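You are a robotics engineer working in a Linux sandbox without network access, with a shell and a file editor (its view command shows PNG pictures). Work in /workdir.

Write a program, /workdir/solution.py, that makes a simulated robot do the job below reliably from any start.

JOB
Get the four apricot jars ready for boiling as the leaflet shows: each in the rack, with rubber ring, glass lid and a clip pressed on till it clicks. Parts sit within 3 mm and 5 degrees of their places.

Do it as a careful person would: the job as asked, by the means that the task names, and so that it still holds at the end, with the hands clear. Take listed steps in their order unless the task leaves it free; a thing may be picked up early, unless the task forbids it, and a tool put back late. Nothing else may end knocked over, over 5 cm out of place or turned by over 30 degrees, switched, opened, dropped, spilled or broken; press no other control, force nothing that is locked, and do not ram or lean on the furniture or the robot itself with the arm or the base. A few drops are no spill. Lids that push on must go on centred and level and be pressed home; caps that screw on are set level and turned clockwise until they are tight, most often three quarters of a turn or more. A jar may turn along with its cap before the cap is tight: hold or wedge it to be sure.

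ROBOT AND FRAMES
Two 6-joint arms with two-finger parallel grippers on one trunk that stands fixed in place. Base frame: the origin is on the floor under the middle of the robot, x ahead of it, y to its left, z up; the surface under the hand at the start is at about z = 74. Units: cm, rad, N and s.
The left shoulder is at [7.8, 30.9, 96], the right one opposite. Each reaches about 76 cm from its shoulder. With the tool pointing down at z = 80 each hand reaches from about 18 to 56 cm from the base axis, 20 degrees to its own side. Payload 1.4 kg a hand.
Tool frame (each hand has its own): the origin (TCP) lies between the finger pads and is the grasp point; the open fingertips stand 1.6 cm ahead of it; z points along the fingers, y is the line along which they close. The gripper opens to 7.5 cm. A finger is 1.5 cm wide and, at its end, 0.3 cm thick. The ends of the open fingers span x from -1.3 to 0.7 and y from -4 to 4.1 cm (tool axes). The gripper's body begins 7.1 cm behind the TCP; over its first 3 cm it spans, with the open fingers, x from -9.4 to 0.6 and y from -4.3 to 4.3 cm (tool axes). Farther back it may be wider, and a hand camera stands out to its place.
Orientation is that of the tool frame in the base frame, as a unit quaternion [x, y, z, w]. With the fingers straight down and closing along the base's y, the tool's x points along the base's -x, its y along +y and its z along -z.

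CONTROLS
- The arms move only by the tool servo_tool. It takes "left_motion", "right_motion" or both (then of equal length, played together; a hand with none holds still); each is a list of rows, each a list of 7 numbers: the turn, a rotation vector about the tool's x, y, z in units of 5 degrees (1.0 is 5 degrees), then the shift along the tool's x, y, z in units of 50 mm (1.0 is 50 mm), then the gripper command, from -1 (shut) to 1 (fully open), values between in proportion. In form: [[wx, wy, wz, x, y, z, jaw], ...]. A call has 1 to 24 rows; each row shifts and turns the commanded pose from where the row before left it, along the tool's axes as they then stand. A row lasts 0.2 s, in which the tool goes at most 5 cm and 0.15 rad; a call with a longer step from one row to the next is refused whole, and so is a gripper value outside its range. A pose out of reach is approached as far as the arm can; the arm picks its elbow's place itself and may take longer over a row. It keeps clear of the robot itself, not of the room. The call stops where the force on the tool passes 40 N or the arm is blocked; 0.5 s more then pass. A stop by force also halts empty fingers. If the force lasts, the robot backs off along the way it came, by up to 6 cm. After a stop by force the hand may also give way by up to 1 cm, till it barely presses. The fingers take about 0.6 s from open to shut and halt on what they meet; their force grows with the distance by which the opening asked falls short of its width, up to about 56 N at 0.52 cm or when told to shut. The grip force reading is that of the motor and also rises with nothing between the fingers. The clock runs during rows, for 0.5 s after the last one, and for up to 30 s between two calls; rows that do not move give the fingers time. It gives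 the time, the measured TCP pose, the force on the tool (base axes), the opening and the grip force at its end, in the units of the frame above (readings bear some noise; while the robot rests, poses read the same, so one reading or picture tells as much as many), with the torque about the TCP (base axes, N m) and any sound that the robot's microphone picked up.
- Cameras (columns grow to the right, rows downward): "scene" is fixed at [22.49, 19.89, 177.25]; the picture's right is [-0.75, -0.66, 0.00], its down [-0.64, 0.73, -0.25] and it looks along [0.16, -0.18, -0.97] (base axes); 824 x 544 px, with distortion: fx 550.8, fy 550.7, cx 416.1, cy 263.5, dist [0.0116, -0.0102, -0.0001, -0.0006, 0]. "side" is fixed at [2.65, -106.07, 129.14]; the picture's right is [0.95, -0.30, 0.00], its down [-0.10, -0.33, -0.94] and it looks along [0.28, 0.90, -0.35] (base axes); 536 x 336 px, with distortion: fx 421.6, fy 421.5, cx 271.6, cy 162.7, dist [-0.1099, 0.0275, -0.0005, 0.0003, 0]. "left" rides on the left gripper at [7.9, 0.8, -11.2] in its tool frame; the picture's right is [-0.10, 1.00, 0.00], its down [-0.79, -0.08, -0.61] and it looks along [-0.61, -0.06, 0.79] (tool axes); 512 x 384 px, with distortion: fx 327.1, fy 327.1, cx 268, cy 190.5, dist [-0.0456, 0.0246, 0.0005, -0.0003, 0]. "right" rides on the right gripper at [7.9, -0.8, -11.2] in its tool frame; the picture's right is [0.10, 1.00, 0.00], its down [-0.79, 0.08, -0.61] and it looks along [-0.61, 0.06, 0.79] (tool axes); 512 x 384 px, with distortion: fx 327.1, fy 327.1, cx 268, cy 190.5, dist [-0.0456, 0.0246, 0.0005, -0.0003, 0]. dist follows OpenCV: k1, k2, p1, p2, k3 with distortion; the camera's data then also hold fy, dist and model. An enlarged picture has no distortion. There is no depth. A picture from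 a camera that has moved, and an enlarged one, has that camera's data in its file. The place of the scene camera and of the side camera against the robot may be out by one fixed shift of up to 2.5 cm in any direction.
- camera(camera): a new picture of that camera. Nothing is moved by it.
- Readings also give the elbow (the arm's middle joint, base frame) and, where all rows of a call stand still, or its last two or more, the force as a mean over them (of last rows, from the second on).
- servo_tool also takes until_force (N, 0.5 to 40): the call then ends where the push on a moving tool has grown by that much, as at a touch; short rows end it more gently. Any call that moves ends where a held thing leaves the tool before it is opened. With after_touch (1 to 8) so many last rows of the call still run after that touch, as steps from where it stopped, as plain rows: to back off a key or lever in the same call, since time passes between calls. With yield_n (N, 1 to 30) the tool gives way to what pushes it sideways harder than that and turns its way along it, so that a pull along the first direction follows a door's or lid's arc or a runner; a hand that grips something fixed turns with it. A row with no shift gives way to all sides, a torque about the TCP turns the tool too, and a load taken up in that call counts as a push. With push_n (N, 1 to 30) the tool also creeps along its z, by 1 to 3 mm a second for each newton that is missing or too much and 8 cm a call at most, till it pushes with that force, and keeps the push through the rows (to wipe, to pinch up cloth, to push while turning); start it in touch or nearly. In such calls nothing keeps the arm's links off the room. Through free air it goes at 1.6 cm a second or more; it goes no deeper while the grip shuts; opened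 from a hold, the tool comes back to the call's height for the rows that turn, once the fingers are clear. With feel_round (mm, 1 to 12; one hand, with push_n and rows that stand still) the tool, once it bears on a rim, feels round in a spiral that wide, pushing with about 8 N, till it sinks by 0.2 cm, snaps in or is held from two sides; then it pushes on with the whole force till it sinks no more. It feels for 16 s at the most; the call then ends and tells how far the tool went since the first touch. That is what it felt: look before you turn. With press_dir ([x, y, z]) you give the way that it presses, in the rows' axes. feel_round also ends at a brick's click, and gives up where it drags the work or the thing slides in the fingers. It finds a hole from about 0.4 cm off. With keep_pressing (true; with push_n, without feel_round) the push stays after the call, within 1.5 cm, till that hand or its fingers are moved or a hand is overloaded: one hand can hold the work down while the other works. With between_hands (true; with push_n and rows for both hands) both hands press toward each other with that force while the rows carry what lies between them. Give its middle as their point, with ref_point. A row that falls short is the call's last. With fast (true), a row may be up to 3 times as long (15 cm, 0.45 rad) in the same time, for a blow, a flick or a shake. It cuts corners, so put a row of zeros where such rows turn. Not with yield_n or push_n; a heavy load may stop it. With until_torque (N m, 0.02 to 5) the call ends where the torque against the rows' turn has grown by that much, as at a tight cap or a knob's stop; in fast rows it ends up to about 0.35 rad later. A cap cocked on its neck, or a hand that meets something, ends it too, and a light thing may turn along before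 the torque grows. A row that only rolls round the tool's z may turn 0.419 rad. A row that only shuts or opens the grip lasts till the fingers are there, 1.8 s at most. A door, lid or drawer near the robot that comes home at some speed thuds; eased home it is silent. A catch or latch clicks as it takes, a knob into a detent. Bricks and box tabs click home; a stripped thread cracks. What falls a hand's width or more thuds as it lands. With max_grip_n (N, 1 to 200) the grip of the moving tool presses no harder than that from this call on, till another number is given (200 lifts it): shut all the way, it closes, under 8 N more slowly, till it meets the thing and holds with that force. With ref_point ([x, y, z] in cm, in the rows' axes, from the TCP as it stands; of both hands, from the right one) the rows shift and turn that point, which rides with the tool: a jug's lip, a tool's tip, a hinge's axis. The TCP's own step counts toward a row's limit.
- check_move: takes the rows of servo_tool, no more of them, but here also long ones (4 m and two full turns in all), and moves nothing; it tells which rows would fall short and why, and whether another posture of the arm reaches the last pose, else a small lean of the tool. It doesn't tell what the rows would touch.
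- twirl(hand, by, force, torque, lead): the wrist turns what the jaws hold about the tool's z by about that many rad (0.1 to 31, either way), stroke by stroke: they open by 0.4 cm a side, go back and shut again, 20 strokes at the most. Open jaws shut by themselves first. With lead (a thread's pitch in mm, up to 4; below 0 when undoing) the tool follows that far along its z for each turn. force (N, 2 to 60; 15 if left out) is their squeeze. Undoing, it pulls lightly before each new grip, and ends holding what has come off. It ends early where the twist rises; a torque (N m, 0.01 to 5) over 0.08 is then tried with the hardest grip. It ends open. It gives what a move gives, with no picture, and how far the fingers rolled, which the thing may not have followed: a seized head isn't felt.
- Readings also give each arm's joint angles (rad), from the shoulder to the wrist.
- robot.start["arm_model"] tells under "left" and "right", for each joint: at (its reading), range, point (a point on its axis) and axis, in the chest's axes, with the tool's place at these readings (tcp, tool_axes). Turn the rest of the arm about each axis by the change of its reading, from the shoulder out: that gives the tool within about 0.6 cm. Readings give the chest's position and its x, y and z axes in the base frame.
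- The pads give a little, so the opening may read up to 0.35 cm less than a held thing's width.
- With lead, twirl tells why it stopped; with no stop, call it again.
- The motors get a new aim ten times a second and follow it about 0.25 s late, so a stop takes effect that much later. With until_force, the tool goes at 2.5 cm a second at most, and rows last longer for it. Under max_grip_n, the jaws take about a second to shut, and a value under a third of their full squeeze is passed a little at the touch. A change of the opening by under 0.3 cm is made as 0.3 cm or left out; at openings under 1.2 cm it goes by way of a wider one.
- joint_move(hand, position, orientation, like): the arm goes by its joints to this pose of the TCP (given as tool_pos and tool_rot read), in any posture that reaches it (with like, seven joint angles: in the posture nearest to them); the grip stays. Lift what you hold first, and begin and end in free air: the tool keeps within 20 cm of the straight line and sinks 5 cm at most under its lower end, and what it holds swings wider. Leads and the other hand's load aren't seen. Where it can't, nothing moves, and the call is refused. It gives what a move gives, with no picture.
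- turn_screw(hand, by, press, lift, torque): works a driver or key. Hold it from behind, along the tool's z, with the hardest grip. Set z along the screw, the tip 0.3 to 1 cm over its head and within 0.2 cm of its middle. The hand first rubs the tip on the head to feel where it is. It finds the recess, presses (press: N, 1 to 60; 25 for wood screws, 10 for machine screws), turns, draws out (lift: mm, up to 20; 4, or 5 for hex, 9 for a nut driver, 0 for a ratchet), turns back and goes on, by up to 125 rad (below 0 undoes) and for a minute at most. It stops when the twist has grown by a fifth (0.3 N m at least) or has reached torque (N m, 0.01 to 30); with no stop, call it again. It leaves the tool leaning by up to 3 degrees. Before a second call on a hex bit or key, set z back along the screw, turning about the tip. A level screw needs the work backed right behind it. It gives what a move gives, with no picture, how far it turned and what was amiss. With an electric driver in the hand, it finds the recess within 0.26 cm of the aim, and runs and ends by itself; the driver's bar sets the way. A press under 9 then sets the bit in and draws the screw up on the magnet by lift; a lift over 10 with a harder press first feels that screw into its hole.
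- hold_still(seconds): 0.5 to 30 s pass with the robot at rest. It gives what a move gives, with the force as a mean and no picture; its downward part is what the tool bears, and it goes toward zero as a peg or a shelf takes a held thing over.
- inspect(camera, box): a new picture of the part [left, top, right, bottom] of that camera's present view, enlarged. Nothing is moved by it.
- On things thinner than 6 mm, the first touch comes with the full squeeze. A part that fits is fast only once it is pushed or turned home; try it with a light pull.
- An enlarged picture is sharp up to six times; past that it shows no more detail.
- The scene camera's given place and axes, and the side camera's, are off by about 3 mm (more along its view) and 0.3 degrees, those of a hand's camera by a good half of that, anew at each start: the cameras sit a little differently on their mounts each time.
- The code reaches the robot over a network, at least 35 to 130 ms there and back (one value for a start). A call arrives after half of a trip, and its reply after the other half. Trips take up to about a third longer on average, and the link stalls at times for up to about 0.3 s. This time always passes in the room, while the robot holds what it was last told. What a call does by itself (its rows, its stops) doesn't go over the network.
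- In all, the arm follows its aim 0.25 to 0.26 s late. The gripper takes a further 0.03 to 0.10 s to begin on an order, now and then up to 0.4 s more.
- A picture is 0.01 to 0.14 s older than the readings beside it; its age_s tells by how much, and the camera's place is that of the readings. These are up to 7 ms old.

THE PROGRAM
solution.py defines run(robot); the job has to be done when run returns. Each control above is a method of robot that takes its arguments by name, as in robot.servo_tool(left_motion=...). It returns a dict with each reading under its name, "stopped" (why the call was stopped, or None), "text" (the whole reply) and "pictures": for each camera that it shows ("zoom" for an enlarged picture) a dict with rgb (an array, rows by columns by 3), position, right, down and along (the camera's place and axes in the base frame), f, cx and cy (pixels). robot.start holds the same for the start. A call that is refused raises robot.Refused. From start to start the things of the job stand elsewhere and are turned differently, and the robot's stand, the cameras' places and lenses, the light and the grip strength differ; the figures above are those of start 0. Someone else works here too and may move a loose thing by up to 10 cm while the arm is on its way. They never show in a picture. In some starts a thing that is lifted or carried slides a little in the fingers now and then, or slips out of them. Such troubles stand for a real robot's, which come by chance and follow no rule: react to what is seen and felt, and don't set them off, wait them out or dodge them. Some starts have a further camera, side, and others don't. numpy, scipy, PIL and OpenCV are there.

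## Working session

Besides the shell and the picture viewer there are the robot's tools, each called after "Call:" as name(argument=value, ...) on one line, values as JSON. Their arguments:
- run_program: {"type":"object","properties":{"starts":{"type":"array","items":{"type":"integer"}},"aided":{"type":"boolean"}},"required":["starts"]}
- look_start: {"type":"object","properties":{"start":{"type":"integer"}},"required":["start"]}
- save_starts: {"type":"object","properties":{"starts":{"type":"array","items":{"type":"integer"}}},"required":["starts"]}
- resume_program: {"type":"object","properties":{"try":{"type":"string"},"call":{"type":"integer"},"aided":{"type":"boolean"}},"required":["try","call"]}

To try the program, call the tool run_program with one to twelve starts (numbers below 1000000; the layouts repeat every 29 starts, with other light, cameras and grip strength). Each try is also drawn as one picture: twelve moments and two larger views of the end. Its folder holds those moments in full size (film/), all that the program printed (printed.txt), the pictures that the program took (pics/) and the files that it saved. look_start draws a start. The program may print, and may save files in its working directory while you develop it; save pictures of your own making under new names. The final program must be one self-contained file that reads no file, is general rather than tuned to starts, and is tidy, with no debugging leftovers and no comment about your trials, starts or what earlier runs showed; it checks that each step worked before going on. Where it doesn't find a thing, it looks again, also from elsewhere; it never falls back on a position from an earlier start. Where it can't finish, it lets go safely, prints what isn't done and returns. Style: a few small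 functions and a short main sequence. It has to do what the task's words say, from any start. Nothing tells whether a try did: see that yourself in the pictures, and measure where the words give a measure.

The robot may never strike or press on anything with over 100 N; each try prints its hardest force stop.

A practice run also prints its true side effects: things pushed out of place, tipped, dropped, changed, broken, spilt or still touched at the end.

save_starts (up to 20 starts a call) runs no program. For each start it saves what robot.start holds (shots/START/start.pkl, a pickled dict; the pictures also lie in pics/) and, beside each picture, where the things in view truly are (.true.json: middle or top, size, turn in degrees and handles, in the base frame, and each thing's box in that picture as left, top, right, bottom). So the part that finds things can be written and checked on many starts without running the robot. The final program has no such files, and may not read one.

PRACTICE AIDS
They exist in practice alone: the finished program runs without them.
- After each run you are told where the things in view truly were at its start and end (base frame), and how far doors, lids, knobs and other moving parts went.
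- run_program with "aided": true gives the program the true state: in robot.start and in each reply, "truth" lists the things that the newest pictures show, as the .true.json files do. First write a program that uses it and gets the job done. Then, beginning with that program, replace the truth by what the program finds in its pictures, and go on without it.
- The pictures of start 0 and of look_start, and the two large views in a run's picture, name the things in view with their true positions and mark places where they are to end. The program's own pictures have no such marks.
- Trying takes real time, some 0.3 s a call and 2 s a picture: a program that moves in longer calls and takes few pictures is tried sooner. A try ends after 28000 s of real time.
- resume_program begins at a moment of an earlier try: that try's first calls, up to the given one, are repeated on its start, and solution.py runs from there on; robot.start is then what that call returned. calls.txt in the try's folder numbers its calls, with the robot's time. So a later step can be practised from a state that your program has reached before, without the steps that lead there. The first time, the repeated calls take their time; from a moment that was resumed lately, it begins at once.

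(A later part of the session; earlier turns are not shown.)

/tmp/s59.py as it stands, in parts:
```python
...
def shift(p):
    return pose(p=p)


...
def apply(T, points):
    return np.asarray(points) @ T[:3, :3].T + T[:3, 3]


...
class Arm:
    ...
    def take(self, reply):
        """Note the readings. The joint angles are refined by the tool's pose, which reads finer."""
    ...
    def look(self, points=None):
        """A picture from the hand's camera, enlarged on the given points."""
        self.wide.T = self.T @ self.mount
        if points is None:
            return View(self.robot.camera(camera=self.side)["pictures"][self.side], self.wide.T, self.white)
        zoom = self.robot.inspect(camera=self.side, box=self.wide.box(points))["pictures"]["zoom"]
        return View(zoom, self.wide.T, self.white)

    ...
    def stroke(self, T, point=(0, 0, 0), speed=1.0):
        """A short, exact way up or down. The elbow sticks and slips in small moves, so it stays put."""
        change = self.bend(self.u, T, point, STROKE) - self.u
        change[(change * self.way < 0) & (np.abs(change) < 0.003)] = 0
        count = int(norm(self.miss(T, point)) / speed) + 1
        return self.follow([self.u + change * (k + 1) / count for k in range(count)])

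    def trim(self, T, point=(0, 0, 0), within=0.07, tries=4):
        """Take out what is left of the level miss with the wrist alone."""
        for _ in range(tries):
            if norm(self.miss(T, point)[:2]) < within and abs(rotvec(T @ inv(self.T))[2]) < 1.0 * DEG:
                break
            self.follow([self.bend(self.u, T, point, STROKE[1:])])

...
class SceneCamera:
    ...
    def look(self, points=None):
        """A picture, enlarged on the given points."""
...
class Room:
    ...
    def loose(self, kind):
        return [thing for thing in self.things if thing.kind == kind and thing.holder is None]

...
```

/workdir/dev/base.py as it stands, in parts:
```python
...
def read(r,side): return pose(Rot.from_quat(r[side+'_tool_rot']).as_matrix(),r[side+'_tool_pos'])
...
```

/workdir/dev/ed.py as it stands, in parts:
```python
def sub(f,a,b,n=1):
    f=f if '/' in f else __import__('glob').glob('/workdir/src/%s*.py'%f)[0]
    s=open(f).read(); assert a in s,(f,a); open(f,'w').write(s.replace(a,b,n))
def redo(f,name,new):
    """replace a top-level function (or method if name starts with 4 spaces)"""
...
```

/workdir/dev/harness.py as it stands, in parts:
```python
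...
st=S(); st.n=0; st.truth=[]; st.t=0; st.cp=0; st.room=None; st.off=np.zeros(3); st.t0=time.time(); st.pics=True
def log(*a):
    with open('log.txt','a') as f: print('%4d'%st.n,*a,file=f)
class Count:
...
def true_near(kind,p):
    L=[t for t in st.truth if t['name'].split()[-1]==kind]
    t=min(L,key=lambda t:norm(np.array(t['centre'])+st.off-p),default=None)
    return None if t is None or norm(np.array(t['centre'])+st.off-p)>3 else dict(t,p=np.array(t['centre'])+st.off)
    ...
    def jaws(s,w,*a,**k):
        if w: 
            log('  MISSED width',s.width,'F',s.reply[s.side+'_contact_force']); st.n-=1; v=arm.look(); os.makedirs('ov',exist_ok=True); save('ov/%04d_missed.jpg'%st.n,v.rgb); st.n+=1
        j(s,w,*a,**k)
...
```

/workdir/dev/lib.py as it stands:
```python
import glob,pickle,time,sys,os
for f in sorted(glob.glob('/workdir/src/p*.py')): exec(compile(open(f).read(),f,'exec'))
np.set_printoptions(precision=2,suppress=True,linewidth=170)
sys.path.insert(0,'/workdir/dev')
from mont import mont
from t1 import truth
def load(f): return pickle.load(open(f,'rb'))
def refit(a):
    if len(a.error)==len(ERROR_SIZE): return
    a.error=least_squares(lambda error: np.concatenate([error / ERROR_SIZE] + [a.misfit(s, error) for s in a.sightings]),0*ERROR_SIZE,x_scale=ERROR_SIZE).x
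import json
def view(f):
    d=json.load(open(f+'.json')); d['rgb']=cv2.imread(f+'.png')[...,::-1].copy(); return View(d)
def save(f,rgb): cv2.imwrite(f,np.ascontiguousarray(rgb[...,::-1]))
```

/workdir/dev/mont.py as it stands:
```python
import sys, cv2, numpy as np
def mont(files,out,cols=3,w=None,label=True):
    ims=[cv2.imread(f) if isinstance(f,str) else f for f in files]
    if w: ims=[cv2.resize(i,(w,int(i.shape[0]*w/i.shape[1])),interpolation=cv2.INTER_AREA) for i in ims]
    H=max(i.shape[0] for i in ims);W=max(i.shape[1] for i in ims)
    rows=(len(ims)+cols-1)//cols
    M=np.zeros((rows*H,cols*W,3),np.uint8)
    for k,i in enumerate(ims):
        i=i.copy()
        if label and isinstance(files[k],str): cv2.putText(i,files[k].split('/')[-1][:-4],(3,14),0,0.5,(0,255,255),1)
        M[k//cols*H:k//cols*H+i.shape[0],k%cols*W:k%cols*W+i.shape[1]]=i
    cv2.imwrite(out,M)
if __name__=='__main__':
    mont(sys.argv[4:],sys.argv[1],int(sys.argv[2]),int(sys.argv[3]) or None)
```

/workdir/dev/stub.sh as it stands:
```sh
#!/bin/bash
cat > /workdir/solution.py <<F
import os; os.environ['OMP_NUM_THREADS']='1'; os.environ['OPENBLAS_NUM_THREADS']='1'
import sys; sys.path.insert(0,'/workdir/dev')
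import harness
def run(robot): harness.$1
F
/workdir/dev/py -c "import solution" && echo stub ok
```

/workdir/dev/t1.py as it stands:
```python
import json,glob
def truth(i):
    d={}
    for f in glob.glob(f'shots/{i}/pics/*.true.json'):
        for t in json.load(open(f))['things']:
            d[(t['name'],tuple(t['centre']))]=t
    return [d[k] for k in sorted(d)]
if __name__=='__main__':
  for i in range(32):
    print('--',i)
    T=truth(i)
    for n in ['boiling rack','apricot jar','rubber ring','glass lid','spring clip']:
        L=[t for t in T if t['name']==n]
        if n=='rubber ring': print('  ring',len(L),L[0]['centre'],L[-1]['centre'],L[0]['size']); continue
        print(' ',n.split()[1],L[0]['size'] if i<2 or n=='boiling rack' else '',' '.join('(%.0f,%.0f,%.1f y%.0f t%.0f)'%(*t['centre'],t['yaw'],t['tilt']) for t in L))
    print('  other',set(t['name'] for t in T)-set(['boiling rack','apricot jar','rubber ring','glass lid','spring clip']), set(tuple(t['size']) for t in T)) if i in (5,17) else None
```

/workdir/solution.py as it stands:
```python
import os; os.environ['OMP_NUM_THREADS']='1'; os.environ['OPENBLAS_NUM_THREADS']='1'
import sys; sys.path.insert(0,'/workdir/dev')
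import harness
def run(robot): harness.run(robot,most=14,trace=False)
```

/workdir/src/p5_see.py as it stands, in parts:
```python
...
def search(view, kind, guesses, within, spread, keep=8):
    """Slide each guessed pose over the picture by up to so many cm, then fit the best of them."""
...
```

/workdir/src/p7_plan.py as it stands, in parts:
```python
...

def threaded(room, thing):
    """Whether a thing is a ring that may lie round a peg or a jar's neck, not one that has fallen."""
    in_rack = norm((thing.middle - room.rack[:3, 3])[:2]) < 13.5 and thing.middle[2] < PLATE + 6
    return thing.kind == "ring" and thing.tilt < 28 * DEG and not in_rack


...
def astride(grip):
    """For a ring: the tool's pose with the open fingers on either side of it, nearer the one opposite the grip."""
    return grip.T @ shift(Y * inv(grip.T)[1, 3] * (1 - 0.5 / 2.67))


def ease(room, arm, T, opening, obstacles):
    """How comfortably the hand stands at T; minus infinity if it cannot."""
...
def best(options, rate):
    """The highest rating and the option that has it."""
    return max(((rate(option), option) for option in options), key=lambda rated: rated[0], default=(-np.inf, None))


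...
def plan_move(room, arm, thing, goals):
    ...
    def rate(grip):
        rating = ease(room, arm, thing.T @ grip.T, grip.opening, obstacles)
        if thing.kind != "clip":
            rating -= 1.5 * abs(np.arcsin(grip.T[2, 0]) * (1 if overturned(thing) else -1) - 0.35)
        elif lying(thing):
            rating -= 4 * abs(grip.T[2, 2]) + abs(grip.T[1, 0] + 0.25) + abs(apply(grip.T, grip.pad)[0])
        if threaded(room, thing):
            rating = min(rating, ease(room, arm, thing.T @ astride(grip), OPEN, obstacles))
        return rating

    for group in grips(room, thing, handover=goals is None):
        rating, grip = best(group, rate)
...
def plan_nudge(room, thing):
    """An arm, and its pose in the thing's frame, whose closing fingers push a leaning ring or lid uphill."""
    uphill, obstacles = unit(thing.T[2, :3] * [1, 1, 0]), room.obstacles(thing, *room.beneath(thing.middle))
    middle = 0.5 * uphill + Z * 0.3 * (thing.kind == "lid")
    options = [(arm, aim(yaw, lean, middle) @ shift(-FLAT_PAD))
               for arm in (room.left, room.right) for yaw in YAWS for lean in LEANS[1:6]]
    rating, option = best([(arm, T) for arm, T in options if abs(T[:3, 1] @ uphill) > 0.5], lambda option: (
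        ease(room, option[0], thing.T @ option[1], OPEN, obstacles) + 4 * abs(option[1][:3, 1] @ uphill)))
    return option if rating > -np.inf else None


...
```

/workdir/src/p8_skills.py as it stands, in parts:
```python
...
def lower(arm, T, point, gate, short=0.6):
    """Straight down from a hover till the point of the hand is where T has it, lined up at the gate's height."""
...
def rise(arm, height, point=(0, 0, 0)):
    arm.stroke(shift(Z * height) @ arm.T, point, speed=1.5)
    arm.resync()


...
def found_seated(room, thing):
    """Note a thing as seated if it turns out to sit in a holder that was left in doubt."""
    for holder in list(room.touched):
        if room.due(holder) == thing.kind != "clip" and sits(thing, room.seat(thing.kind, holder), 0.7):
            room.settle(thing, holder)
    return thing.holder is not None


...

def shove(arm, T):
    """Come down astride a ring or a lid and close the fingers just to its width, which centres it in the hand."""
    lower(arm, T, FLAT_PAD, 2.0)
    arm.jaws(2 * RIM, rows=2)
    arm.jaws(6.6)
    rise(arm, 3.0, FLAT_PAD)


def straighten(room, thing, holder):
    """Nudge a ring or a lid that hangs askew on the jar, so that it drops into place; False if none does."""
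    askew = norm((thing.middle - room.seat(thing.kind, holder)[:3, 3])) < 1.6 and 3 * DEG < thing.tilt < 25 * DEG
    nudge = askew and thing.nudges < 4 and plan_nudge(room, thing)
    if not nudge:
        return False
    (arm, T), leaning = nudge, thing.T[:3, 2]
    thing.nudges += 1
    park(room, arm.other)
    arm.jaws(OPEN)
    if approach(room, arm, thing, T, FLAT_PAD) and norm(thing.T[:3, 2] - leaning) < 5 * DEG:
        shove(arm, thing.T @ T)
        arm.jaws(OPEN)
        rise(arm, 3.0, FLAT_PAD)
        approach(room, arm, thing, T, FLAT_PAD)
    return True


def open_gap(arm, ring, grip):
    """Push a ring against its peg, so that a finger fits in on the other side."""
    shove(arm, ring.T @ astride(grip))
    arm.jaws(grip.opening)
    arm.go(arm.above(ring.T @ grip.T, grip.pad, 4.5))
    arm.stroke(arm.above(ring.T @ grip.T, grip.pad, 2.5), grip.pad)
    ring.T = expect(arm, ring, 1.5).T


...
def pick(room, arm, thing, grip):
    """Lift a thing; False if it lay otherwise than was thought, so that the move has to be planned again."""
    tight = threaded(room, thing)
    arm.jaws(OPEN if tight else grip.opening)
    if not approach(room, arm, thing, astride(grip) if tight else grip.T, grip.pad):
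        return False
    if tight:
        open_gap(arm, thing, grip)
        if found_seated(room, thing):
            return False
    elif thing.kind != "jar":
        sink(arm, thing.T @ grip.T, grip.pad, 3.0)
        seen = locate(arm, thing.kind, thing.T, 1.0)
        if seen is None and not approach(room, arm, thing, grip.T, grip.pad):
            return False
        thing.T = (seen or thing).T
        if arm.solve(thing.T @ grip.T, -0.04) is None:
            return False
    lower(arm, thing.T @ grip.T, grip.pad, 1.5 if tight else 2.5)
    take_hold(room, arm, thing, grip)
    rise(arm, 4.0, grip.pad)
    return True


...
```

```bash
cd /workdir; cat >> dev/harness.py <<'E'
def nudge_film(room,wide=6.6):
    arm=room.left; robot=arm.robot; arm.take(robot.start); arm.command=arm.read; arm.asked=OPEN
    ring=room.loose('ring'); ring=min(ring,key=lambda t:norm(t.middle-(58,8.7,83)))
    os.makedirs('ov',exist_ok=True)
    def pic(tag):
        v=arm.look(ring.middle+CUBE*[5,5,2]); save('ov/%04d_%s.jpg'%(st.n,tag),v.rgb)
        t=true_near('ring',ring.middle); log(tag,'w',arm.width,'pad',apply(arm.T,FLAT_PAD),'y',arm.T[:3,1],t and (t['p'],t['tilt']),arm.reply['left_contact_force'])
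    pic('down'); arm.jaws(2*RIM,rows=2); pic('shut'); arm.jaws(wide); pic('open')
    for k in range(3): arm.stroke(shift(Z*1.2)@arm.T,FLAT_PAD,speed=1.5); pic('up%d'%k)
E
dev/stub.sh 'from_cp(robot,("064_start1023",438),harness.nudge_film)'
```

```text
stub ok
```

Call:
resume_program(try="064_start1023", call=452, aided=true)

```text
start 1023: the program ran to its end; ended at 612 s after 11 calls; force stops 0; side effects: none; picture: runs/065_start1023/film.png
truly, at the start (base frame, cm): boiling rack middle [51.7, 12.5, 76.4], turned -90.0 degrees; apricot jar middle [32.8, 34.9, 79.0], turned -94.0 degrees; rubber ring middle [33.5, 44.7, 75.9], turned -94.0 degrees; glass lid middle [30.8, -2.6, 75.3], turned -156.0 degrees; apricot jar middle [40.6, 34.3, 79.0], turned -94.0 degrees; rubber ring middle [41.3, 44.1, 75.9], turned -94.0 degrees; glass lid middle [40.4, -6.2, 75.4], turned -89.0 degrees; apricot jar middle [48.4, 33.8, 79.0], turned -94.0 degrees; rubber ring middle [49.1, 43.6, 75.9], turned -94.0 degrees; glass lid middle [48.2, -6.2, 75.4], turned -89.0 degrees; apricot jar middle [65.9, 40.3, 78.2], turned 178.0 degrees; rubber ring middle [56.8, 43.0, 75.9], turned -94.0 degrees; glass lid middle [66.6, -12.1, 74.6], turned 104.0 degrees; spring clip middle [36.8, -13.6, 75.6], turned 121.0 degrees; spring clip middle [40.8, -21.9, 75.5], turned -118.0 degrees; spring clip middle [44.4, -14.1, 75.6], turned 150.0 degrees
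truly, at the end (base frame, cm): boiling rack middle [51.7, 12.5, 76.4], turned -90.0 degrees; apricot jar middle [46.7, 7.5, 79.1], turned -127.0 degrees; rubber ring middle [33.7, 44.2, 75.9], turned -94.0 degrees; glass lid middle [30.8, -2.6, 75.3], turned -156.0 degrees; apricot jar middle [56.9, 7.6, 79.1], turned -151.0 degrees; rubber ring middle [50.9, 9.8, 77.2], turned -62.0 degrees; glass lid middle [40.4, -6.2, 75.4], turned -89.0 degrees; apricot jar middle [56.6, 17.4, 79.1], turned -114.0 degrees; rubber ring middle [54.8, 9.5, 80.3], turned -131.0 degrees; glass lid middle [48.2, -6.2, 75.4], turned -89.0 degrees; apricot jar middle [46.7, 17.6, 79.1], turned 162.0 degrees; rubber ring middle [57.0, 42.5, 75.9], turned -94.0 degrees; glass lid middle [66.6, -12.1, 74.6], turned 104.0 degrees; spring clip middle [36.8, -13.6, 75.6], turned 121.0 degrees; spring clip middle [40.8, -21.9, 75.5], turned -118.0 degrees; spring clip middle [44.4, -14.1, 75.6], turned 150.0 degrees
```

```bash
cd /workdir; cat runs/065_start1023/log.txt | cut -c1-220; dev/py dev/mont.py tmp/m.png 3 520 runs/065_start1023/ov/*.jpg
```

```text
 439 down w 7.5 pad [58.41  8.88 83.11] y [-0.71  0.67 -0.2 ] None [-1.0, 0.5, 1.0]
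 441 shut w 5.81 pad [58.36  8.95 83.1 ] y [-0.71  0.68 -0.19] None [-0.8, -0.1, -0.5]
 443 open w 6.61 pad [58.37  8.94 83.12] y [-0.71  0.68 -0.19] None [-1.7, 1.0, -1.0]
 445 up0 w 6.61 pad [58.7   9.2  84.21] y [-0.71  0.68 -0.2 ] None [-0.4, 0.3, -2.3]
 447 up1 w 6.61 pad [58.93  9.46 85.72] y [-0.7   0.68 -0.21] None [1.1, -1.2, -2.1]
 449 up2 w 6.61 pad [59.21  9.69 87.63] y [-0.7   0.68 -0.23] None [2.3, -1.4, -0.7]
```

View /workdir/tmp/m.png

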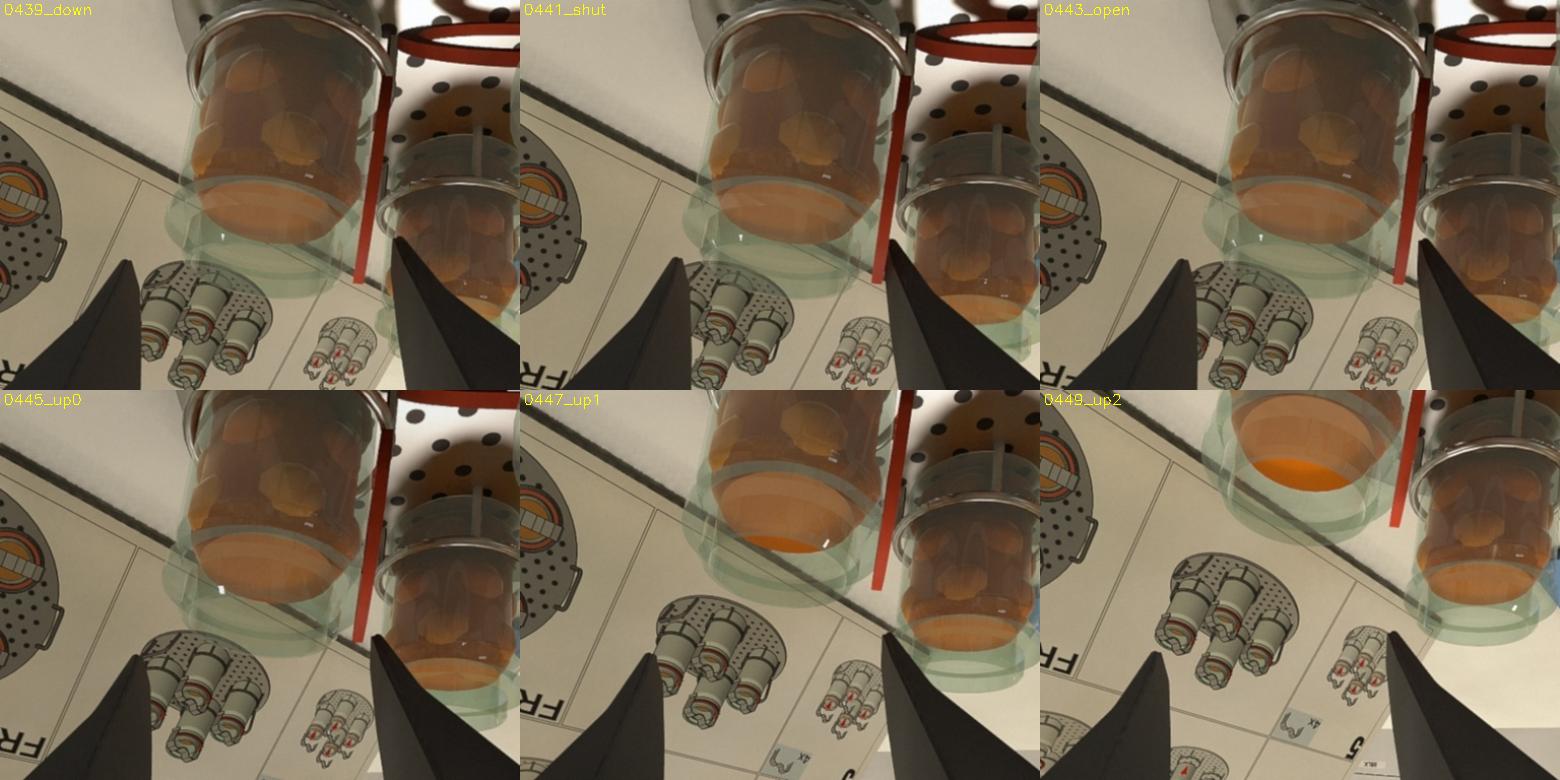

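```bash
cd /workdir; cat > tmp/nud.py <<'E'
import re,glob
for f in sorted(glob.glob('/workdir/runs/0[4-6]*/log.txt')):
    L=open(f).read().split('\n')
    for i,l in enumerate(L):
        if 'NUDGE' in l:
            nxt=[]
            for m in L[i+1:i+8]:
                if 'NUDGE' in m or 'PLAN' in m: break
                if 'see approach' in m: nxt.append(re.search(r'tilt ([\d.]+)',m).group(1)+('!' if 'NONE' in m else ''))
                if 'TROUBLE' in m: nxt.append(m.split('PRINT')[1]); break
            print(f.split('/')[3],l.split()[0],l.split()[2],re.search(r'tilt ([\d.]+)',l).group(1),'None' if l.endswith('None') else '',nxt)
E
dev/py tmp/nud.py | tail -90; for r in 054_start44 055_start114 055_start125; do echo $r; grep -n "TROUBLE" runs/$r/log.txt | head -5; done; sed -n '/^def rests/,/^def right_way/p' src/p5*.py
```

```text
052_start82 385 lid 7.3  ['7.5']
053_start82 428 ring 14.3  ['14.7']
053_start82 444 ring 8.8  ['8.9']
054_start110 197 ring 9.0  ['8.5']
054_start110 251 ring 9.9  ['10.0']
054_start111 1050 lid 8.9  ['10.8']
054_start111 1066 lid 7.5  ['7.0']
054_start111 1186 lid 10.2  ['18.1']
054_start111 1190 lid 18.1  ['17.8']
054_start44 396 ring 8.3  ['8.9']
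055_start110 205 ring 8.6  ['8.3']
055_start110 251 ring 12.4  ['12.4']
055_start111 213 ring 12.0  ['11.9']
055_start111 449 lid 8.6  ['0.3']
055_start114 836 ring 8.9  ['8.4']
055_start114 897 ring 11.4  ['11.2']
055_start114 1108 lid 19.3  ['0.4']
055_start119 209 ring 13.1  ['13.1']
055_start119 260 ring 11.3  ['11.2']
055_start119 304 ring 10.3  ['10.0']
055_start119 358 ring 9.9  ['9.5']
055_start125 362 ring 8.6  ['8.3']
055_start125 498 ring 21.3  ['24.3']
055_start125 515 ring 13.8  ['14.2']
062_start1005 226 ring 13.1  ['12.8', '9.5']
062_start1005 243 ring 9.5  ['9.9', '9.6']
062_start1005 258 ring 9.6  ['9.1', '0.2']
062_start1005 312 ring 9.9  ['9.8', '0.2']
062_start1007 214 ring 11.0  ['10.6', '0.5']
062_start1007 303 ring 10.9  ['10.8', '0.4']
062_start1008 239 ring 10.4  ['9.7', '0.6']
062_start1008 327 ring 10.0  ['10.0', '0.2']
063_start1014 214 ring 9.2  ['8.8', '0.1']
063_start1016 244 ring 8.2  ['8.3', '0.3']
063_start1017 210 ring 11.6  ['11.1', '0.5']
063_start1017 270 ring 10.0  ['9.9', '8.3']
063_start1017 288 ring 8.3  ['8.2', '0.6']
063_start1017 372 ring 10.7  ['10.8', '0.2']
064_start1019 318 ring 9.8  ['9.5', '0.1']
064_start1022 337 ring 9.3  ['9.2', '0.2']
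064_start1023 248 ring 24.6  ['32.2']
064_start1023 438 ring 12.9  ['12.4', '5.3!', ' a ring is not where it was seen']
064_start1023 588 ring 7.7 None []
064_start1023 702 ring 7.8 None []
064_start1023 816 ring 6.7  ['11.8']
064_start1023 831 ring 6.9  ['8.0', '0.2']
064_start1023 883 ring 10.0  ['9.8', '0.2', ' no ring is in sight']
054_start44
147: 169 TROUBLE/PRINT the seat for a jar is not where it was
161: 201 TROUBLE/PRINT a jar is not where it was seen
181: 235 TROUBLE/PRINT a jar has slipped in the fingers
274: 344 TROUBLE/PRINT the fingers missed a ring
386: 468 TROUBLE/PRINT the fingers missed a ring
055_start114
114: 143 TROUBLE/PRINT the fingers missed a jar
243: 287 TROUBLE/PRINT a jar is not where it was seen
325: 384 TROUBLE/PRINT the fingers missed a jar
410: 485 TROUBLE/PRINT the fingers missed a jar
493: 578 TROUBLE/PRINT the left hand was held up on its way
055_start125
202: 220 TROUBLE/PRINT the fingers missed a jar
416: 445 TROUBLE/PRINT no ring is in sight
745: 781 TROUBLE/PRINT the fingers missed a clip
766: 807 TROUBLE/PRINT the fingers missed a clip
914: 958 TROUBLE/PRINT a clip is not where it was seen
def rests(kind):
    """The ways in which a thing can lie on a level top."""
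    if kind == "clip":
        return ([rot(Z * yaw * DEG) @ rot(X * roll * DEG) for yaw in range(0, 360, 12) for roll in (68, 90, 112)]
                + [rot(Z * yaw * DEG) @ rot(X * roll * DEG) for yaw in range(0, 180, 12) for roll in (0, 180)])
    leaning = [rot(axis * 13 * DEG) for axis in circle(1, 0, 8)]
    return [np.eye(3)] + leaning + [rot(axis * np.pi / 2) for axis in circle(1, 0, 30) if kind == "jar"]


def resting(kind, R, spot):
    points = SHAPE[kind] @ R.T
    return pose(R, spot - np.r_[points.mean(0)[:2], points[:, 2].min()])


def likeliest_of(things):
    return max(things, key=lambda thing: thing.score)


def search(view, kind, guesses, within, spread, keep=8):
    """Slide each guessed pose over the picture by up to so many cm, then fit the best of them."""
    centre = apply(guesses[0], SHAPE[kind].mean(0))
    step = 0.16 * view.scale(centre)
    size, free = 41, int(within / 0.16)
    grid = np.stack(np.meshgrid(*[np.arange(-size - free, size + free + 1)] * 2), -1) * step + view.project(centre)
    patch = cv2.remap(features(view, kind, 1.1 * step), np.float32(grid), None, cv2.INTER_LINEAR)
    found = []
    for T in guesses:
        points, terms = marks(view, kind, T)
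        cells = np.round((view.project(apply(T, points)) - view.project(centre)) / step).astype(int)
        cells = np.clip(cells, -size, size) + size
        template = np.zeros((2 * size + 1, 2 * size + 1, 3), np.float32)
        np.add.at(template, (cells[:, 1], cells[:, 0]), terms)
        _, score, _, place = cv2.minMaxLoc(cv2.matchTemplate(patch, template, cv2.TM_CCORR))
        middle = apply(T, SHAPE[kind].mean(0))
        slid = view.at_height(view.project(middle) + (np.array(place) - free) * step, middle[2])[0]
        found.append((score, shift(slid - middle) @ T))
    found.sort(key=lambda f: -f[0])
    rough = [fit(view, kind, T, spread, blurs=(0.12, 0.07)) for _, T in found[:keep]]
    rough.sort(key=lambda thing: -thing.score)
    return likeliest_of(fit(view, kind, thing.T, spread, blurs=(0.06, 0.035)) for thing in rough[:2])


def rides_high(view, lid):
    """Whether a wide band of the ring shows under a level lid, as it does when the lid lies upside down on the neck."""
    near = heading(apply(inv(lid.T), view.T[:3, 3]))
    wall = [[rot(Z * (near + side)) @ (RIM, 0, -z) for side in np.r_[-0.9:1:0.1]] for z in np.r_[0.6:2.6:0.04]]
    pixels = np.float32(view.project(apply(lid.T, wall)))
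    red = cv2.remap(tint(view.rgb, "ring", view.white), pixels, None, cv2.INTER_LINEAR)
    return lid.tilt < 5 * DEG and np.median(red.sum(0)) * 0.04 > 0.45


def glass_beyond(view, jar, way):
    """How green the picture is just beyond the fruit, that way along a lying jar's axis."""
    ray = unit(jar.middle - view.T[:3, 3])
    across = unit(np.cross(ray, way * jar.T[:3, 2]))
    strip = view.plan(pose(np.c_[np.cross(across, ray), across, ray], jar.middle), (10, 0.9), 10)
    r, g, b = (np.log(np.float32(strip) + 8).mean(0) - view.white).T
    bare = (r - g)[100:165] < 0.4 * np.median((r - g)[85:115])
    green = (g - (r + b) / 2)[100 + np.argmax(np.convolve(bare, np.ones(8), "valid") == 8):]
    return green[7:14].mean() - 0.5 * green[25:32].mean()


def right_way_round(view, jar):
```

```bash
cd /workdir; cat src/p5*.py; cat dev/ed.py
```

```text
# ---------------------------------------------------------------- fitting outlines to pictures

# Round edges: radius, height, and which way the two faces beside the edge look (0: seen through glass).
ROUND_EDGES = {
    "jar": [(1.94, 8.4, 0, 0), (1.94, 6.5, 0, 0), (2.87, 7.5, 1, 1), (2.87, 7.0, 1, -1), (2.38, 6.2, 1, 0),
            (2.38, 0.5, 1, -1), (2.77, 0.1, 1, -1)],
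    "ring": [(RIM, 0.15, 1, 1), (RIM, -0.15, 1, -1), (RING_HOLE, 0.15, -1, 1), (RING_HOLE, -0.15, -1, -1)],
    "lid": [(2.85, 0.6, 1, 1), (2.85, -0.6, 1, -1), (2.26, 0.6, 0, 0), (2.36, 0.2, 0, 0), (0.77, 0.65, 0, 0)],
}
WALLS = {"jar": [(2.77, 0.4, 6.3), (2.38, 0.5, 6.2)], "ring": [], "lid": [(2.85, -0.5, 0.5)]}
# Cylinders (radius, low, high) whose outlines run just inside and just outside a thing's colour.
PAINT = {"jar": [(2.0, 1.0, 5.8), (2.9, -0.1, 6.8)], "ring": [(2.62, 0.05, 0.1), (3.25, -0.2, 0.2)],
         "lid": [(2.5, 0.3, 0.6), (3.3, -0.6, 0.6)]}
EDGE_LENGTH = {"jar": 60, "ring": 50, "lid": 50, "clip": 30, "fingers": 12}
SHARP_EDGES = {
    "clip": ([polyline(CLIP + Y * y, 0.35) for y in (-STRIP, STRIP)]
             + [polyline([fold - Y * STRIP, fold + Y * STRIP], 0.55) for fold in CLIP]),
    "fingers": [polyline(finger, 0.15) for finger in FINGERS],
}
# How far a fit may turn (rad) and shift (cm) its guess.
CLOSELY, FREELY, ON_THE_TOP = [0.08] * 3 + [0.4] * 3, [0.1] * 3 + [0.5] * 3, [0.1] * 3 + [0.4, 0.4, 0.15]
RANDOM = np.random.default_rng(0)


def ramp(value, low, high):
    return np.clip((value - low) / (high - low), 0, 1)


def tint(rgb, kind, white):
    """How much each pixel has the colour of that kind of thing, from 0 to 1."""
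    r, g, b = np.moveaxis(np.log(cv2.GaussianBlur(np.float32(rgb), (0, 0), 0.8) + 8) - np.float32(white), -1, 0)
    if kind == "jar":
        return ramp(r - b, 0.25, 0.45) * ramp(r - g, 0.1, 0.22) * ramp(g - b - 0.45 * (r - g), -0.02, 0.06)
    if kind == "ring":
        return ramp(r - g, 0.35, 0.6) * ramp(g - b - 0.5 * (r - g), 0.05, -0.05)
    if kind == "lid":
        return (ramp(g - (r + b) / 2, 0.04, 0.09) * ramp(g - r, 0.0, 0.08)
                * ramp(g - b, -0.09, -0.02) * ramp(g - b, 0.45, 0.3))
    if kind == "mat":
        return ramp(b - r, 0.2, 0.32) * ramp(b - g, 0.08, 0.16)
    return np.zeros_like(r)


def edges(rgb):
    """Sharp edges as vectors at twice their angle, faint ones nearly as long as strong ones."""
    logs = cv2.GaussianBlur(np.log(np.float32(rgb) + 20), (0, 0), 0.9)
    gx, gy = [cv2.Sobel(logs, cv2.CV_32F, *order) for order in ((1, 0), (0, 1))]
    field = cv2.GaussianBlur(np.dstack([(gy * gy - gx * gx).sum(2), -2 * (gx * gy).sum(2)]), (0, 0), 0.8)
    energy = norm(field, axis=2)
    floor = 4 * np.median(energy) + 1e-4
    strength = np.sqrt(energy)
    ground = cv2.GaussianBlur(cv2.erode(strength, np.ones((7, 7))), (0, 0), 2)
    crest = np.maximum(strength - ground - 0.5 * np.sqrt(floor), 0)
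    return field * (crest / (cv2.dilate(strength, np.ones((5, 5))) + np.sqrt(floor)) * 1.3 / (energy + 1e-9))[..., None]


def arc(eye, radius, z, side, face, rule=np.logical_or):
    points, out = circle(radius, z, int(14 * radius) + 4), circle(1, 0, int(14 * radius) + 4)
    seen = rule(side * ((eye - points) * out).sum(1) >= 0, face * (eye[2] - z) > 0)
    return points[seen], np.cross(Z, out[seen]) * 2 * np.pi * radius / len(points)


def flanks(eye, radius, low, high):
    """The two straight lines in the outline of a cylinder."""
    if norm(eye[:2]) < 1.2 * radius:
        return []
    feet = [rot(Z * (heading(eye) + sign * np.arccos(radius / norm(eye[:2])))) @ X * radius for sign in (1, -1)]
    return [polyline([foot + Z * low, foot + Z * high], 0.45) for foot in feet]


def outline(kind, eye):
    """Short pieces (middles and spans) of the edges seen from an eye, in the thing's own frame."""
    lines = SHARP_EDGES.get(kind) or ([arc(eye, *edge) for edge in ROUND_EDGES[kind]]
                                      + [line for wall in WALLS[kind] for line in flanks(eye, *wall)])
    return [np.concatenate(part) for part in zip(*lines)]


def marks(view, kind, T):
    """Points of a thing at T with what the picture should hold there: two edge terms and the colour."""
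    eye = apply(inv(T), view.T[:3, 3])
    points, spans = outline(kind, eye)
    flat, ends = [view.project(apply(T, p)) @ [1, 1j] / view.scale(T[:3, 3]) for p in (points, points + spans)]
    length, way = np.abs(ends - flat), np.exp(1j * np.angle(ends - flat))
    apart = np.complex64((flat - flat[:, None]) / way[:, None])
    overlap = np.exp(-0.5 * ((apart.real / 0.3) ** 2 + (apart.imag / 0.1) ** 2)) @ length / (0.3 * np.sqrt(2 * np.pi))
    terms = way ** 2 * length / np.maximum(overlap, 1) / EDGE_LENGTH[kind]
    terms = np.c_[terms.real, terms.imag, np.zeros(len(terms))]
    for (radius, low, high), weight in zip(PAINT.get(kind, ()), (0.25, -0.2)):
        lines = [arc(eye, radius, z, 1, face, np.logical_xor) for z, face in ((low, -1), (high, 1))]
        lines += flanks(eye, radius, low, high)
        paint = np.concatenate([line[0] for line in lines])
        points, terms = np.r_[points, paint], np.r_[terms, np.tile(Z * weight / max(len(paint), 1), (len(paint), 1))]
    return points, np.float32(terms / max(view.inside(view.project(apply(T, points))).mean(), 0.7))


def features(view, kind, blur):
    """The picture's edges and colour, blurred by so many pixels."""
    if "edges" not in view.cache:
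        view.cache["edges"] = edges(view.rgb)
    if kind not in view.cache:
        view.cache[kind] = tint(view.rgb, kind, view.white)
    blur = round(max(blur, 0.7), 1)
    if (kind, blur) not in view.cache:
        both = cv2.GaussianBlur(np.float32(np.dstack([view.cache["edges"], view.cache[kind]])), (0, 0), blur)
        around = cv2.blur(both[..., :2], (int(3 * blur + 6) * 2 + 1,) * 2)
        both[..., :2] = (both[..., :2] - 0.7 * around) * (1 + blur / 4)
        view.cache[kind, blur] = both
    return view.cache[kind, blur]


def fit(view, kind, T, spread, axes=np.eye(3), blurs=(0.12, 0.07, 0.035)):
    """The pose near T that suits the picture best. spread: how far it may be turned and shifted, in the given axes."""
    middle, spread = SHAPE[kind].mean(0), np.asarray(spread, float)
    centre, scale = apply(T, middle), view.scale(apply(T, middle))

    def poses(x):
        R = Rotation.from_rotvec(x[:, :3] @ axes.T).as_matrix() @ T[:3, :3]
        return R, centre + x[:, 3:] @ axes.T - R @ middle

    def rate(x, points, terms, blur):
        R, p = poses(x)
        pixels = np.float32(view.project(points @ R.transpose(0, 2, 1) + p[:, None]))
        found = cv2.remap(features(view, kind, blur * scale), pixels, None, cv2.INTER_LINEAR)
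        return found.reshape(len(x), -1) @ terms.ravel() - 0.004 * ((x / spread) ** 2).sum(1)

    mean, found, ray = np.zeros(6), T, unit(centre - view.T[:3, 3]) @ axes
    for blur in blurs:
        model, weight = marks(view, kind, found), np.diag(1 / spread ** 2 + np.repeat([(1.8 / blur) ** 2, 0.05], 3))
        weight[3:, 3:] += (np.eye(3) - np.outer(ray, ray) * (1 - (3.5 * scale / view.f) ** 2)) / (1.5 * blur) ** 2
        root = np.linalg.cholesky(inv(weight))
        for _ in range(5):
            x = mean + np.r_[np.zeros((1, 6)), RANDOM.standard_normal((99, 6))] @ root.T
            best = x[np.argsort(-rate(x, *model, blur))[:10]]
            moves, mean = best - mean, best.mean(0)
            root = np.linalg.cholesky(0.7 * moves.T @ moves / len(best) + 0.22 * root @ root.T)
        found = pose(*[part[0] for part in poses(mean[None])])
    points, terms = marks(view, kind, found)
    painted = np.float32(view.project(apply(found, points[terms[:, 2] > 0])))
    colour = cv2.remap(view.cache[kind], painted[None], None, cv2.INTER_LINEAR).mean() if kind in PAINT else 1.0
    return Thing(kind, found, rate(mean[None], points, terms, blurs[-1])[0], colour)


def rests(kind):
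    """The ways in which a thing can lie on a level top."""
    if kind == "clip":
        return ([rot(Z * yaw * DEG) @ rot(X * roll * DEG) for yaw in range(0, 360, 12) for roll in (68, 90, 112)]
                + [rot(Z * yaw * DEG) @ rot(X * roll * DEG) for yaw in range(0, 180, 12) for roll in (0, 180)])
    leaning = [rot(axis * 13 * DEG) for axis in circle(1, 0, 8)]
    return [np.eye(3)] + leaning + [rot(axis * np.pi / 2) for axis in circle(1, 0, 30) if kind == "jar"]


def resting(kind, R, spot):
    points = SHAPE[kind] @ R.T
    return pose(R, spot - np.r_[points.mean(0)[:2], points[:, 2].min()])


def likeliest_of(things):
    return max(things, key=lambda thing: thing.score)


def search(view, kind, guesses, within, spread, keep=8):
    """Slide each guessed pose over the picture by up to so many cm, then fit the best of them."""
    centre = apply(guesses[0], SHAPE[kind].mean(0))
    step = 0.16 * view.scale(centre)
    size, free = 41, int(within / 0.16)
    grid = np.stack(np.meshgrid(*[np.arange(-size - free, size + free + 1)] * 2), -1) * step + view.project(centre)
    patch = cv2.remap(features(view, kind, 1.1 * step), np.float32(grid), None, cv2.INTER_LINEAR)
    found = []
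    for T in guesses:
        points, terms = marks(view, kind, T)
        cells = np.round((view.project(apply(T, points)) - view.project(centre)) / step).astype(int)
        cells = np.clip(cells, -size, size) + size
        template = np.zeros((2 * size + 1, 2 * size + 1, 3), np.float32)
        np.add.at(template, (cells[:, 1], cells[:, 0]), terms)
        _, score, _, place = cv2.minMaxLoc(cv2.matchTemplate(patch, template, cv2.TM_CCORR))
        middle = apply(T, SHAPE[kind].mean(0))
        slid = view.at_height(view.project(middle) + (np.array(place) - free) * step, middle[2])[0]
        found.append((score, shift(slid - middle) @ T))
    found.sort(key=lambda f: -f[0])
    rough = [fit(view, kind, T, spread, blurs=(0.12, 0.07)) for _, T in found[:keep]]
    rough.sort(key=lambda thing: -thing.score)
    return likeliest_of(fit(view, kind, thing.T, spread, blurs=(0.06, 0.035)) for thing in rough[:2])


def rides_high(view, lid):
    """Whether a wide band of the ring shows under a level lid, as it does when the lid lies upside down on the neck."""
    near = heading(apply(inv(lid.T), view.T[:3, 3]))
    wall = [[rot(Z * (near + side)) @ (RIM, 0, -z) for side in np.r_[-0.9:1:0.1]] for z in np.r_[0.6:2.6:0.04]]
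    pixels = np.float32(view.project(apply(lid.T, wall)))
    red = cv2.remap(tint(view.rgb, "ring", view.white), pixels, None, cv2.INTER_LINEAR)
    return lid.tilt < 5 * DEG and np.median(red.sum(0)) * 0.04 > 0.45


def glass_beyond(view, jar, way):
    """How green the picture is just beyond the fruit, that way along a lying jar's axis."""
    ray = unit(jar.middle - view.T[:3, 3])
    across = unit(np.cross(ray, way * jar.T[:3, 2]))
    strip = view.plan(pose(np.c_[np.cross(across, ray), across, ray], jar.middle), (10, 0.9), 10)
    r, g, b = (np.log(np.float32(strip) + 8).mean(0) - view.white).T
    bare = (r - g)[100:165] < 0.4 * np.median((r - g)[85:115])
    green = (g - (r + b) / 2)[100 + np.argmax(np.convolve(bare, np.ones(8), "valid") == 8):]
    return green[7:14].mean() - 0.5 * green[25:32].mean()


def right_way_round(view, jar):
    """A jar on its side looks much the same either way round, but more glass shows at its mouth."""
    hinge, way = shift(apply(jar.T, Z * 3.35)), np.pi * (glass_beyond(view, jar, -1) > glass_beyond(view, jar, 1))
    across = unit(np.cross(Z, jar.T[:3, 2]))
    guesses = [hinge @ turn(across * (way + tip)) @ inv(hinge) @ jar.T for tip in (0, 0.17, -0.17)]
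    return search(view, "jar", guesses, 1.0, FREELY)
def sub(f,a,b,n=1):
    f=f if '/' in f else __import__('glob').glob('/workdir/src/%s*.py'%f)[0]
    s=open(f).read(); assert a in s,(f,a); open(f,'w').write(s.replace(a,b,n))
def redo(f,name,new):
    """replace a top-level function (or method if name starts with 4 spaces)"""
    import re
    f=f if '/' in f else __import__('glob').glob('/workdir/src/%s*.py'%f)[0]
    s=open(f).read(); ind=name[:len(name)-len(name.lstrip())]
    a=re.search(r'^%sdef %s\('%(ind,name.strip()),s,re.M).start()
    m=re.search(r'\n\n+(?=%s)'%(r' {0,4}\S' if ind else r'\S'),s[a:])
    b=a+m.start()+1 if m else len(s)
    open(f,'w').write(s[:a]+new.lstrip('\n')+s[b:])
```

```bash
cd /workdir; cp -r src tmp/src_064; cat > tmp/e.py <<'E'
from ed import *
redo('p8','shove','''
def shove(arm, T):
    """With the open fingers astride a ring or a lid, go over to T and close them just to its width."""
    arm.trim(T, FLAT_PAD, tries=2)
    arm.jaws(2 * RIM, rows=2)
    arm.jaws(6.6)
    rise(arm, 3.0, FLAT_PAD)
''')
sub('p8','''        shove(arm, thing.T @ T)
''','''        lower(arm, thing.T @ shift(-apply(T, FLAT_PAD) * [1, 1, 0]) @ T, FLAT_PAD, 2.0)
        shove(arm, thing.T @ T)
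''')
sub('p8','''    shove(arm, ring.T @ astride(grip))
''','''    lower(arm, ring.T @ astride(grip), FLAT_PAD, 2.0)
    shove(arm, ring.T @ astride(grip))
''')
sub('p8','''        open_gap(arm, thing, grip)
        if found_seated(room, thing):
            return False
''','''        open_gap(arm, thing, grip)
''')
redo('p7','threaded','''
def threaded(room, thing):
    """Whether a thing is a ring that may lie round a peg."""
    return thing.kind == "ring" and thing.tilt < 28 * DEG and norm((thing.middle - room.rack[:3, 3])[:2]) > 13.5
''')
sub('p7','''        if threaded(room, thing):
            rating = min(rating, ease(room, arm, thing.T @ astride(grip), OPEN, obstacles))
''','''        if threaded(room, thing):
            rating = min(rating, ease(room, arm, thing.T @ astride(grip), OPEN, obstacles))
        elif thing.kind == "ring":
            rating += 4 * (apply(thing.T @ grip.T, grip.pad) - thing.middle)[2]
''')
sub('p7','''for yaw in YAWS for lean in LEANS[1:6]]
    rating, option = best([(arm, T) for arm, T in options if abs(T[:3, 1] @ uphill) > 0.5], lambda option: (
        ease(room, option[0], thing.T @ option[1], OPEN, obstacles) + 4 * abs(option[1][:3, 1] @ uphill)))
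''','''for yaw in YAWS for lean in LEANS[1:8]]
    rating, option = best([(arm, T) for arm, T in options if abs(T[:3, 1] @ uphill) > 0.5], lambda option: (
        ease(room, option[0], thing.T @ option[1], OPEN, obstacles)
        + 4 * abs(option[1][:3, 1] @ uphill) - 2 * option[1][2, 2]))
''')
E
dev/py tmp/e.py; cat dev/lib.py | head -30; dev/stub.sh 'run(robot,resume=("064_start1023",438),most=2,moves=2)'
```

```text
import glob,pickle,time,sys,os
for f in sorted(glob.glob('/workdir/src/p*.py')): exec(compile(open(f).read(),f,'exec'))
np.set_printoptions(precision=2,suppress=True,linewidth=170)
sys.path.insert(0,'/workdir/dev')
from mont import mont
from t1 import truth
def load(f): return pickle.load(open(f,'rb'))
def refit(a):
    if len(a.error)==len(ERROR_SIZE): return
    a.error=least_squares(lambda error: np.concatenate([error / ERROR_SIZE] + [a.misfit(s, error) for s in a.sightings]),0*ERROR_SIZE,x_scale=ERROR_SIZE).x
import json
def view(f):
    d=json.load(open(f+'.json')); d['rgb']=cv2.imread(f+'.png')[...,::-1].copy(); return View(d)
def save(f,rgb): cv2.imwrite(f,np.ascontiguousarray(rgb[...,::-1]))
stub ok
```

Call:
resume_program(try="064_start1023", call=438, aided=true)

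```text
start 1023: the program ran to its end; ended at 679 s after 63 calls; force stops 0; side effects: none; picture: runs/066_start1023/film.png
truly, at the start (base frame, cm): boiling rack middle [51.7, 12.5, 76.4], turned -90.0 degrees; apricot jar middle [32.8, 34.9, 79.0], turned -94.0 degrees; rubber ring middle [33.5, 44.7, 75.9], turned -94.0 degrees; glass lid middle [30.8, -2.6, 75.3], turned -156.0 degrees; apricot jar middle [40.6, 34.3, 79.0], turned -94.0 degrees; rubber ring middle [41.3, 44.1, 75.9], turned -94.0 degrees; glass lid middle [40.4, -6.2, 75.4], turned -89.0 degrees; apricot jar middle [48.4, 33.8, 79.0], turned -94.0 degrees; rubber ring middle [49.1, 43.6, 75.9], turned -94.0 degrees; glass lid middle [48.2, -6.2, 75.4], turned -89.0 degrees; apricot jar middle [65.9, 40.3, 78.2], turned 178.0 degrees; rubber ring middle [56.8, 43.0, 75.9], turned -94.0 degrees; glass lid middle [66.6, -12.1, 74.6], turned 104.0 degrees; spring clip middle [36.8, -13.6, 75.6], turned 121.0 degrees; spring clip middle [40.8, -21.9, 75.5], turned -118.0 degrees; spring clip middle [44.4, -14.1, 75.6], turned 150.0 degrees
truly, at the end (base frame, cm): boiling rack middle [51.7, 12.5, 76.4], turned -90.0 degrees; apricot jar middle [46.7, 7.5, 79.1], turned -127.0 degrees; rubber ring middle [33.8, 44.2, 75.9], turned -95.0 degrees; glass lid middle [30.8, -2.6, 75.3], turned -156.0 degrees; apricot jar middle [56.9, 7.5, 79.1], turned -151.0 degrees; rubber ring middle [50.9, 9.8, 77.2], turned -62.0 degrees; glass lid middle [40.4, -6.2, 75.4], turned -89.0 degrees; apricot jar middle [56.7, 17.6, 79.1], turned -114.0 degrees; rubber ring middle [56.9, 7.6, 82.5], turned -156.0 degrees; glass lid middle [48.2, -6.2, 75.4], turned -89.0 degrees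; apricot jar middle [46.7, 17.6, 79.1], turned 162.0 degrees; rubber ring middle [56.7, 17.6, 82.5], turned -119.0 degrees; glass lid middle [66.6, -12.1, 74.6], turned 104.0 degrees; spring clip middle [36.8, -13.6, 75.6], turned 121.0 degrees; spring clip middle [40.8, -21.9, 75.5], turned -118.0 degrees; spring clip middle [44.4, -14.1, 75.6], turned 150.0 degrees
```

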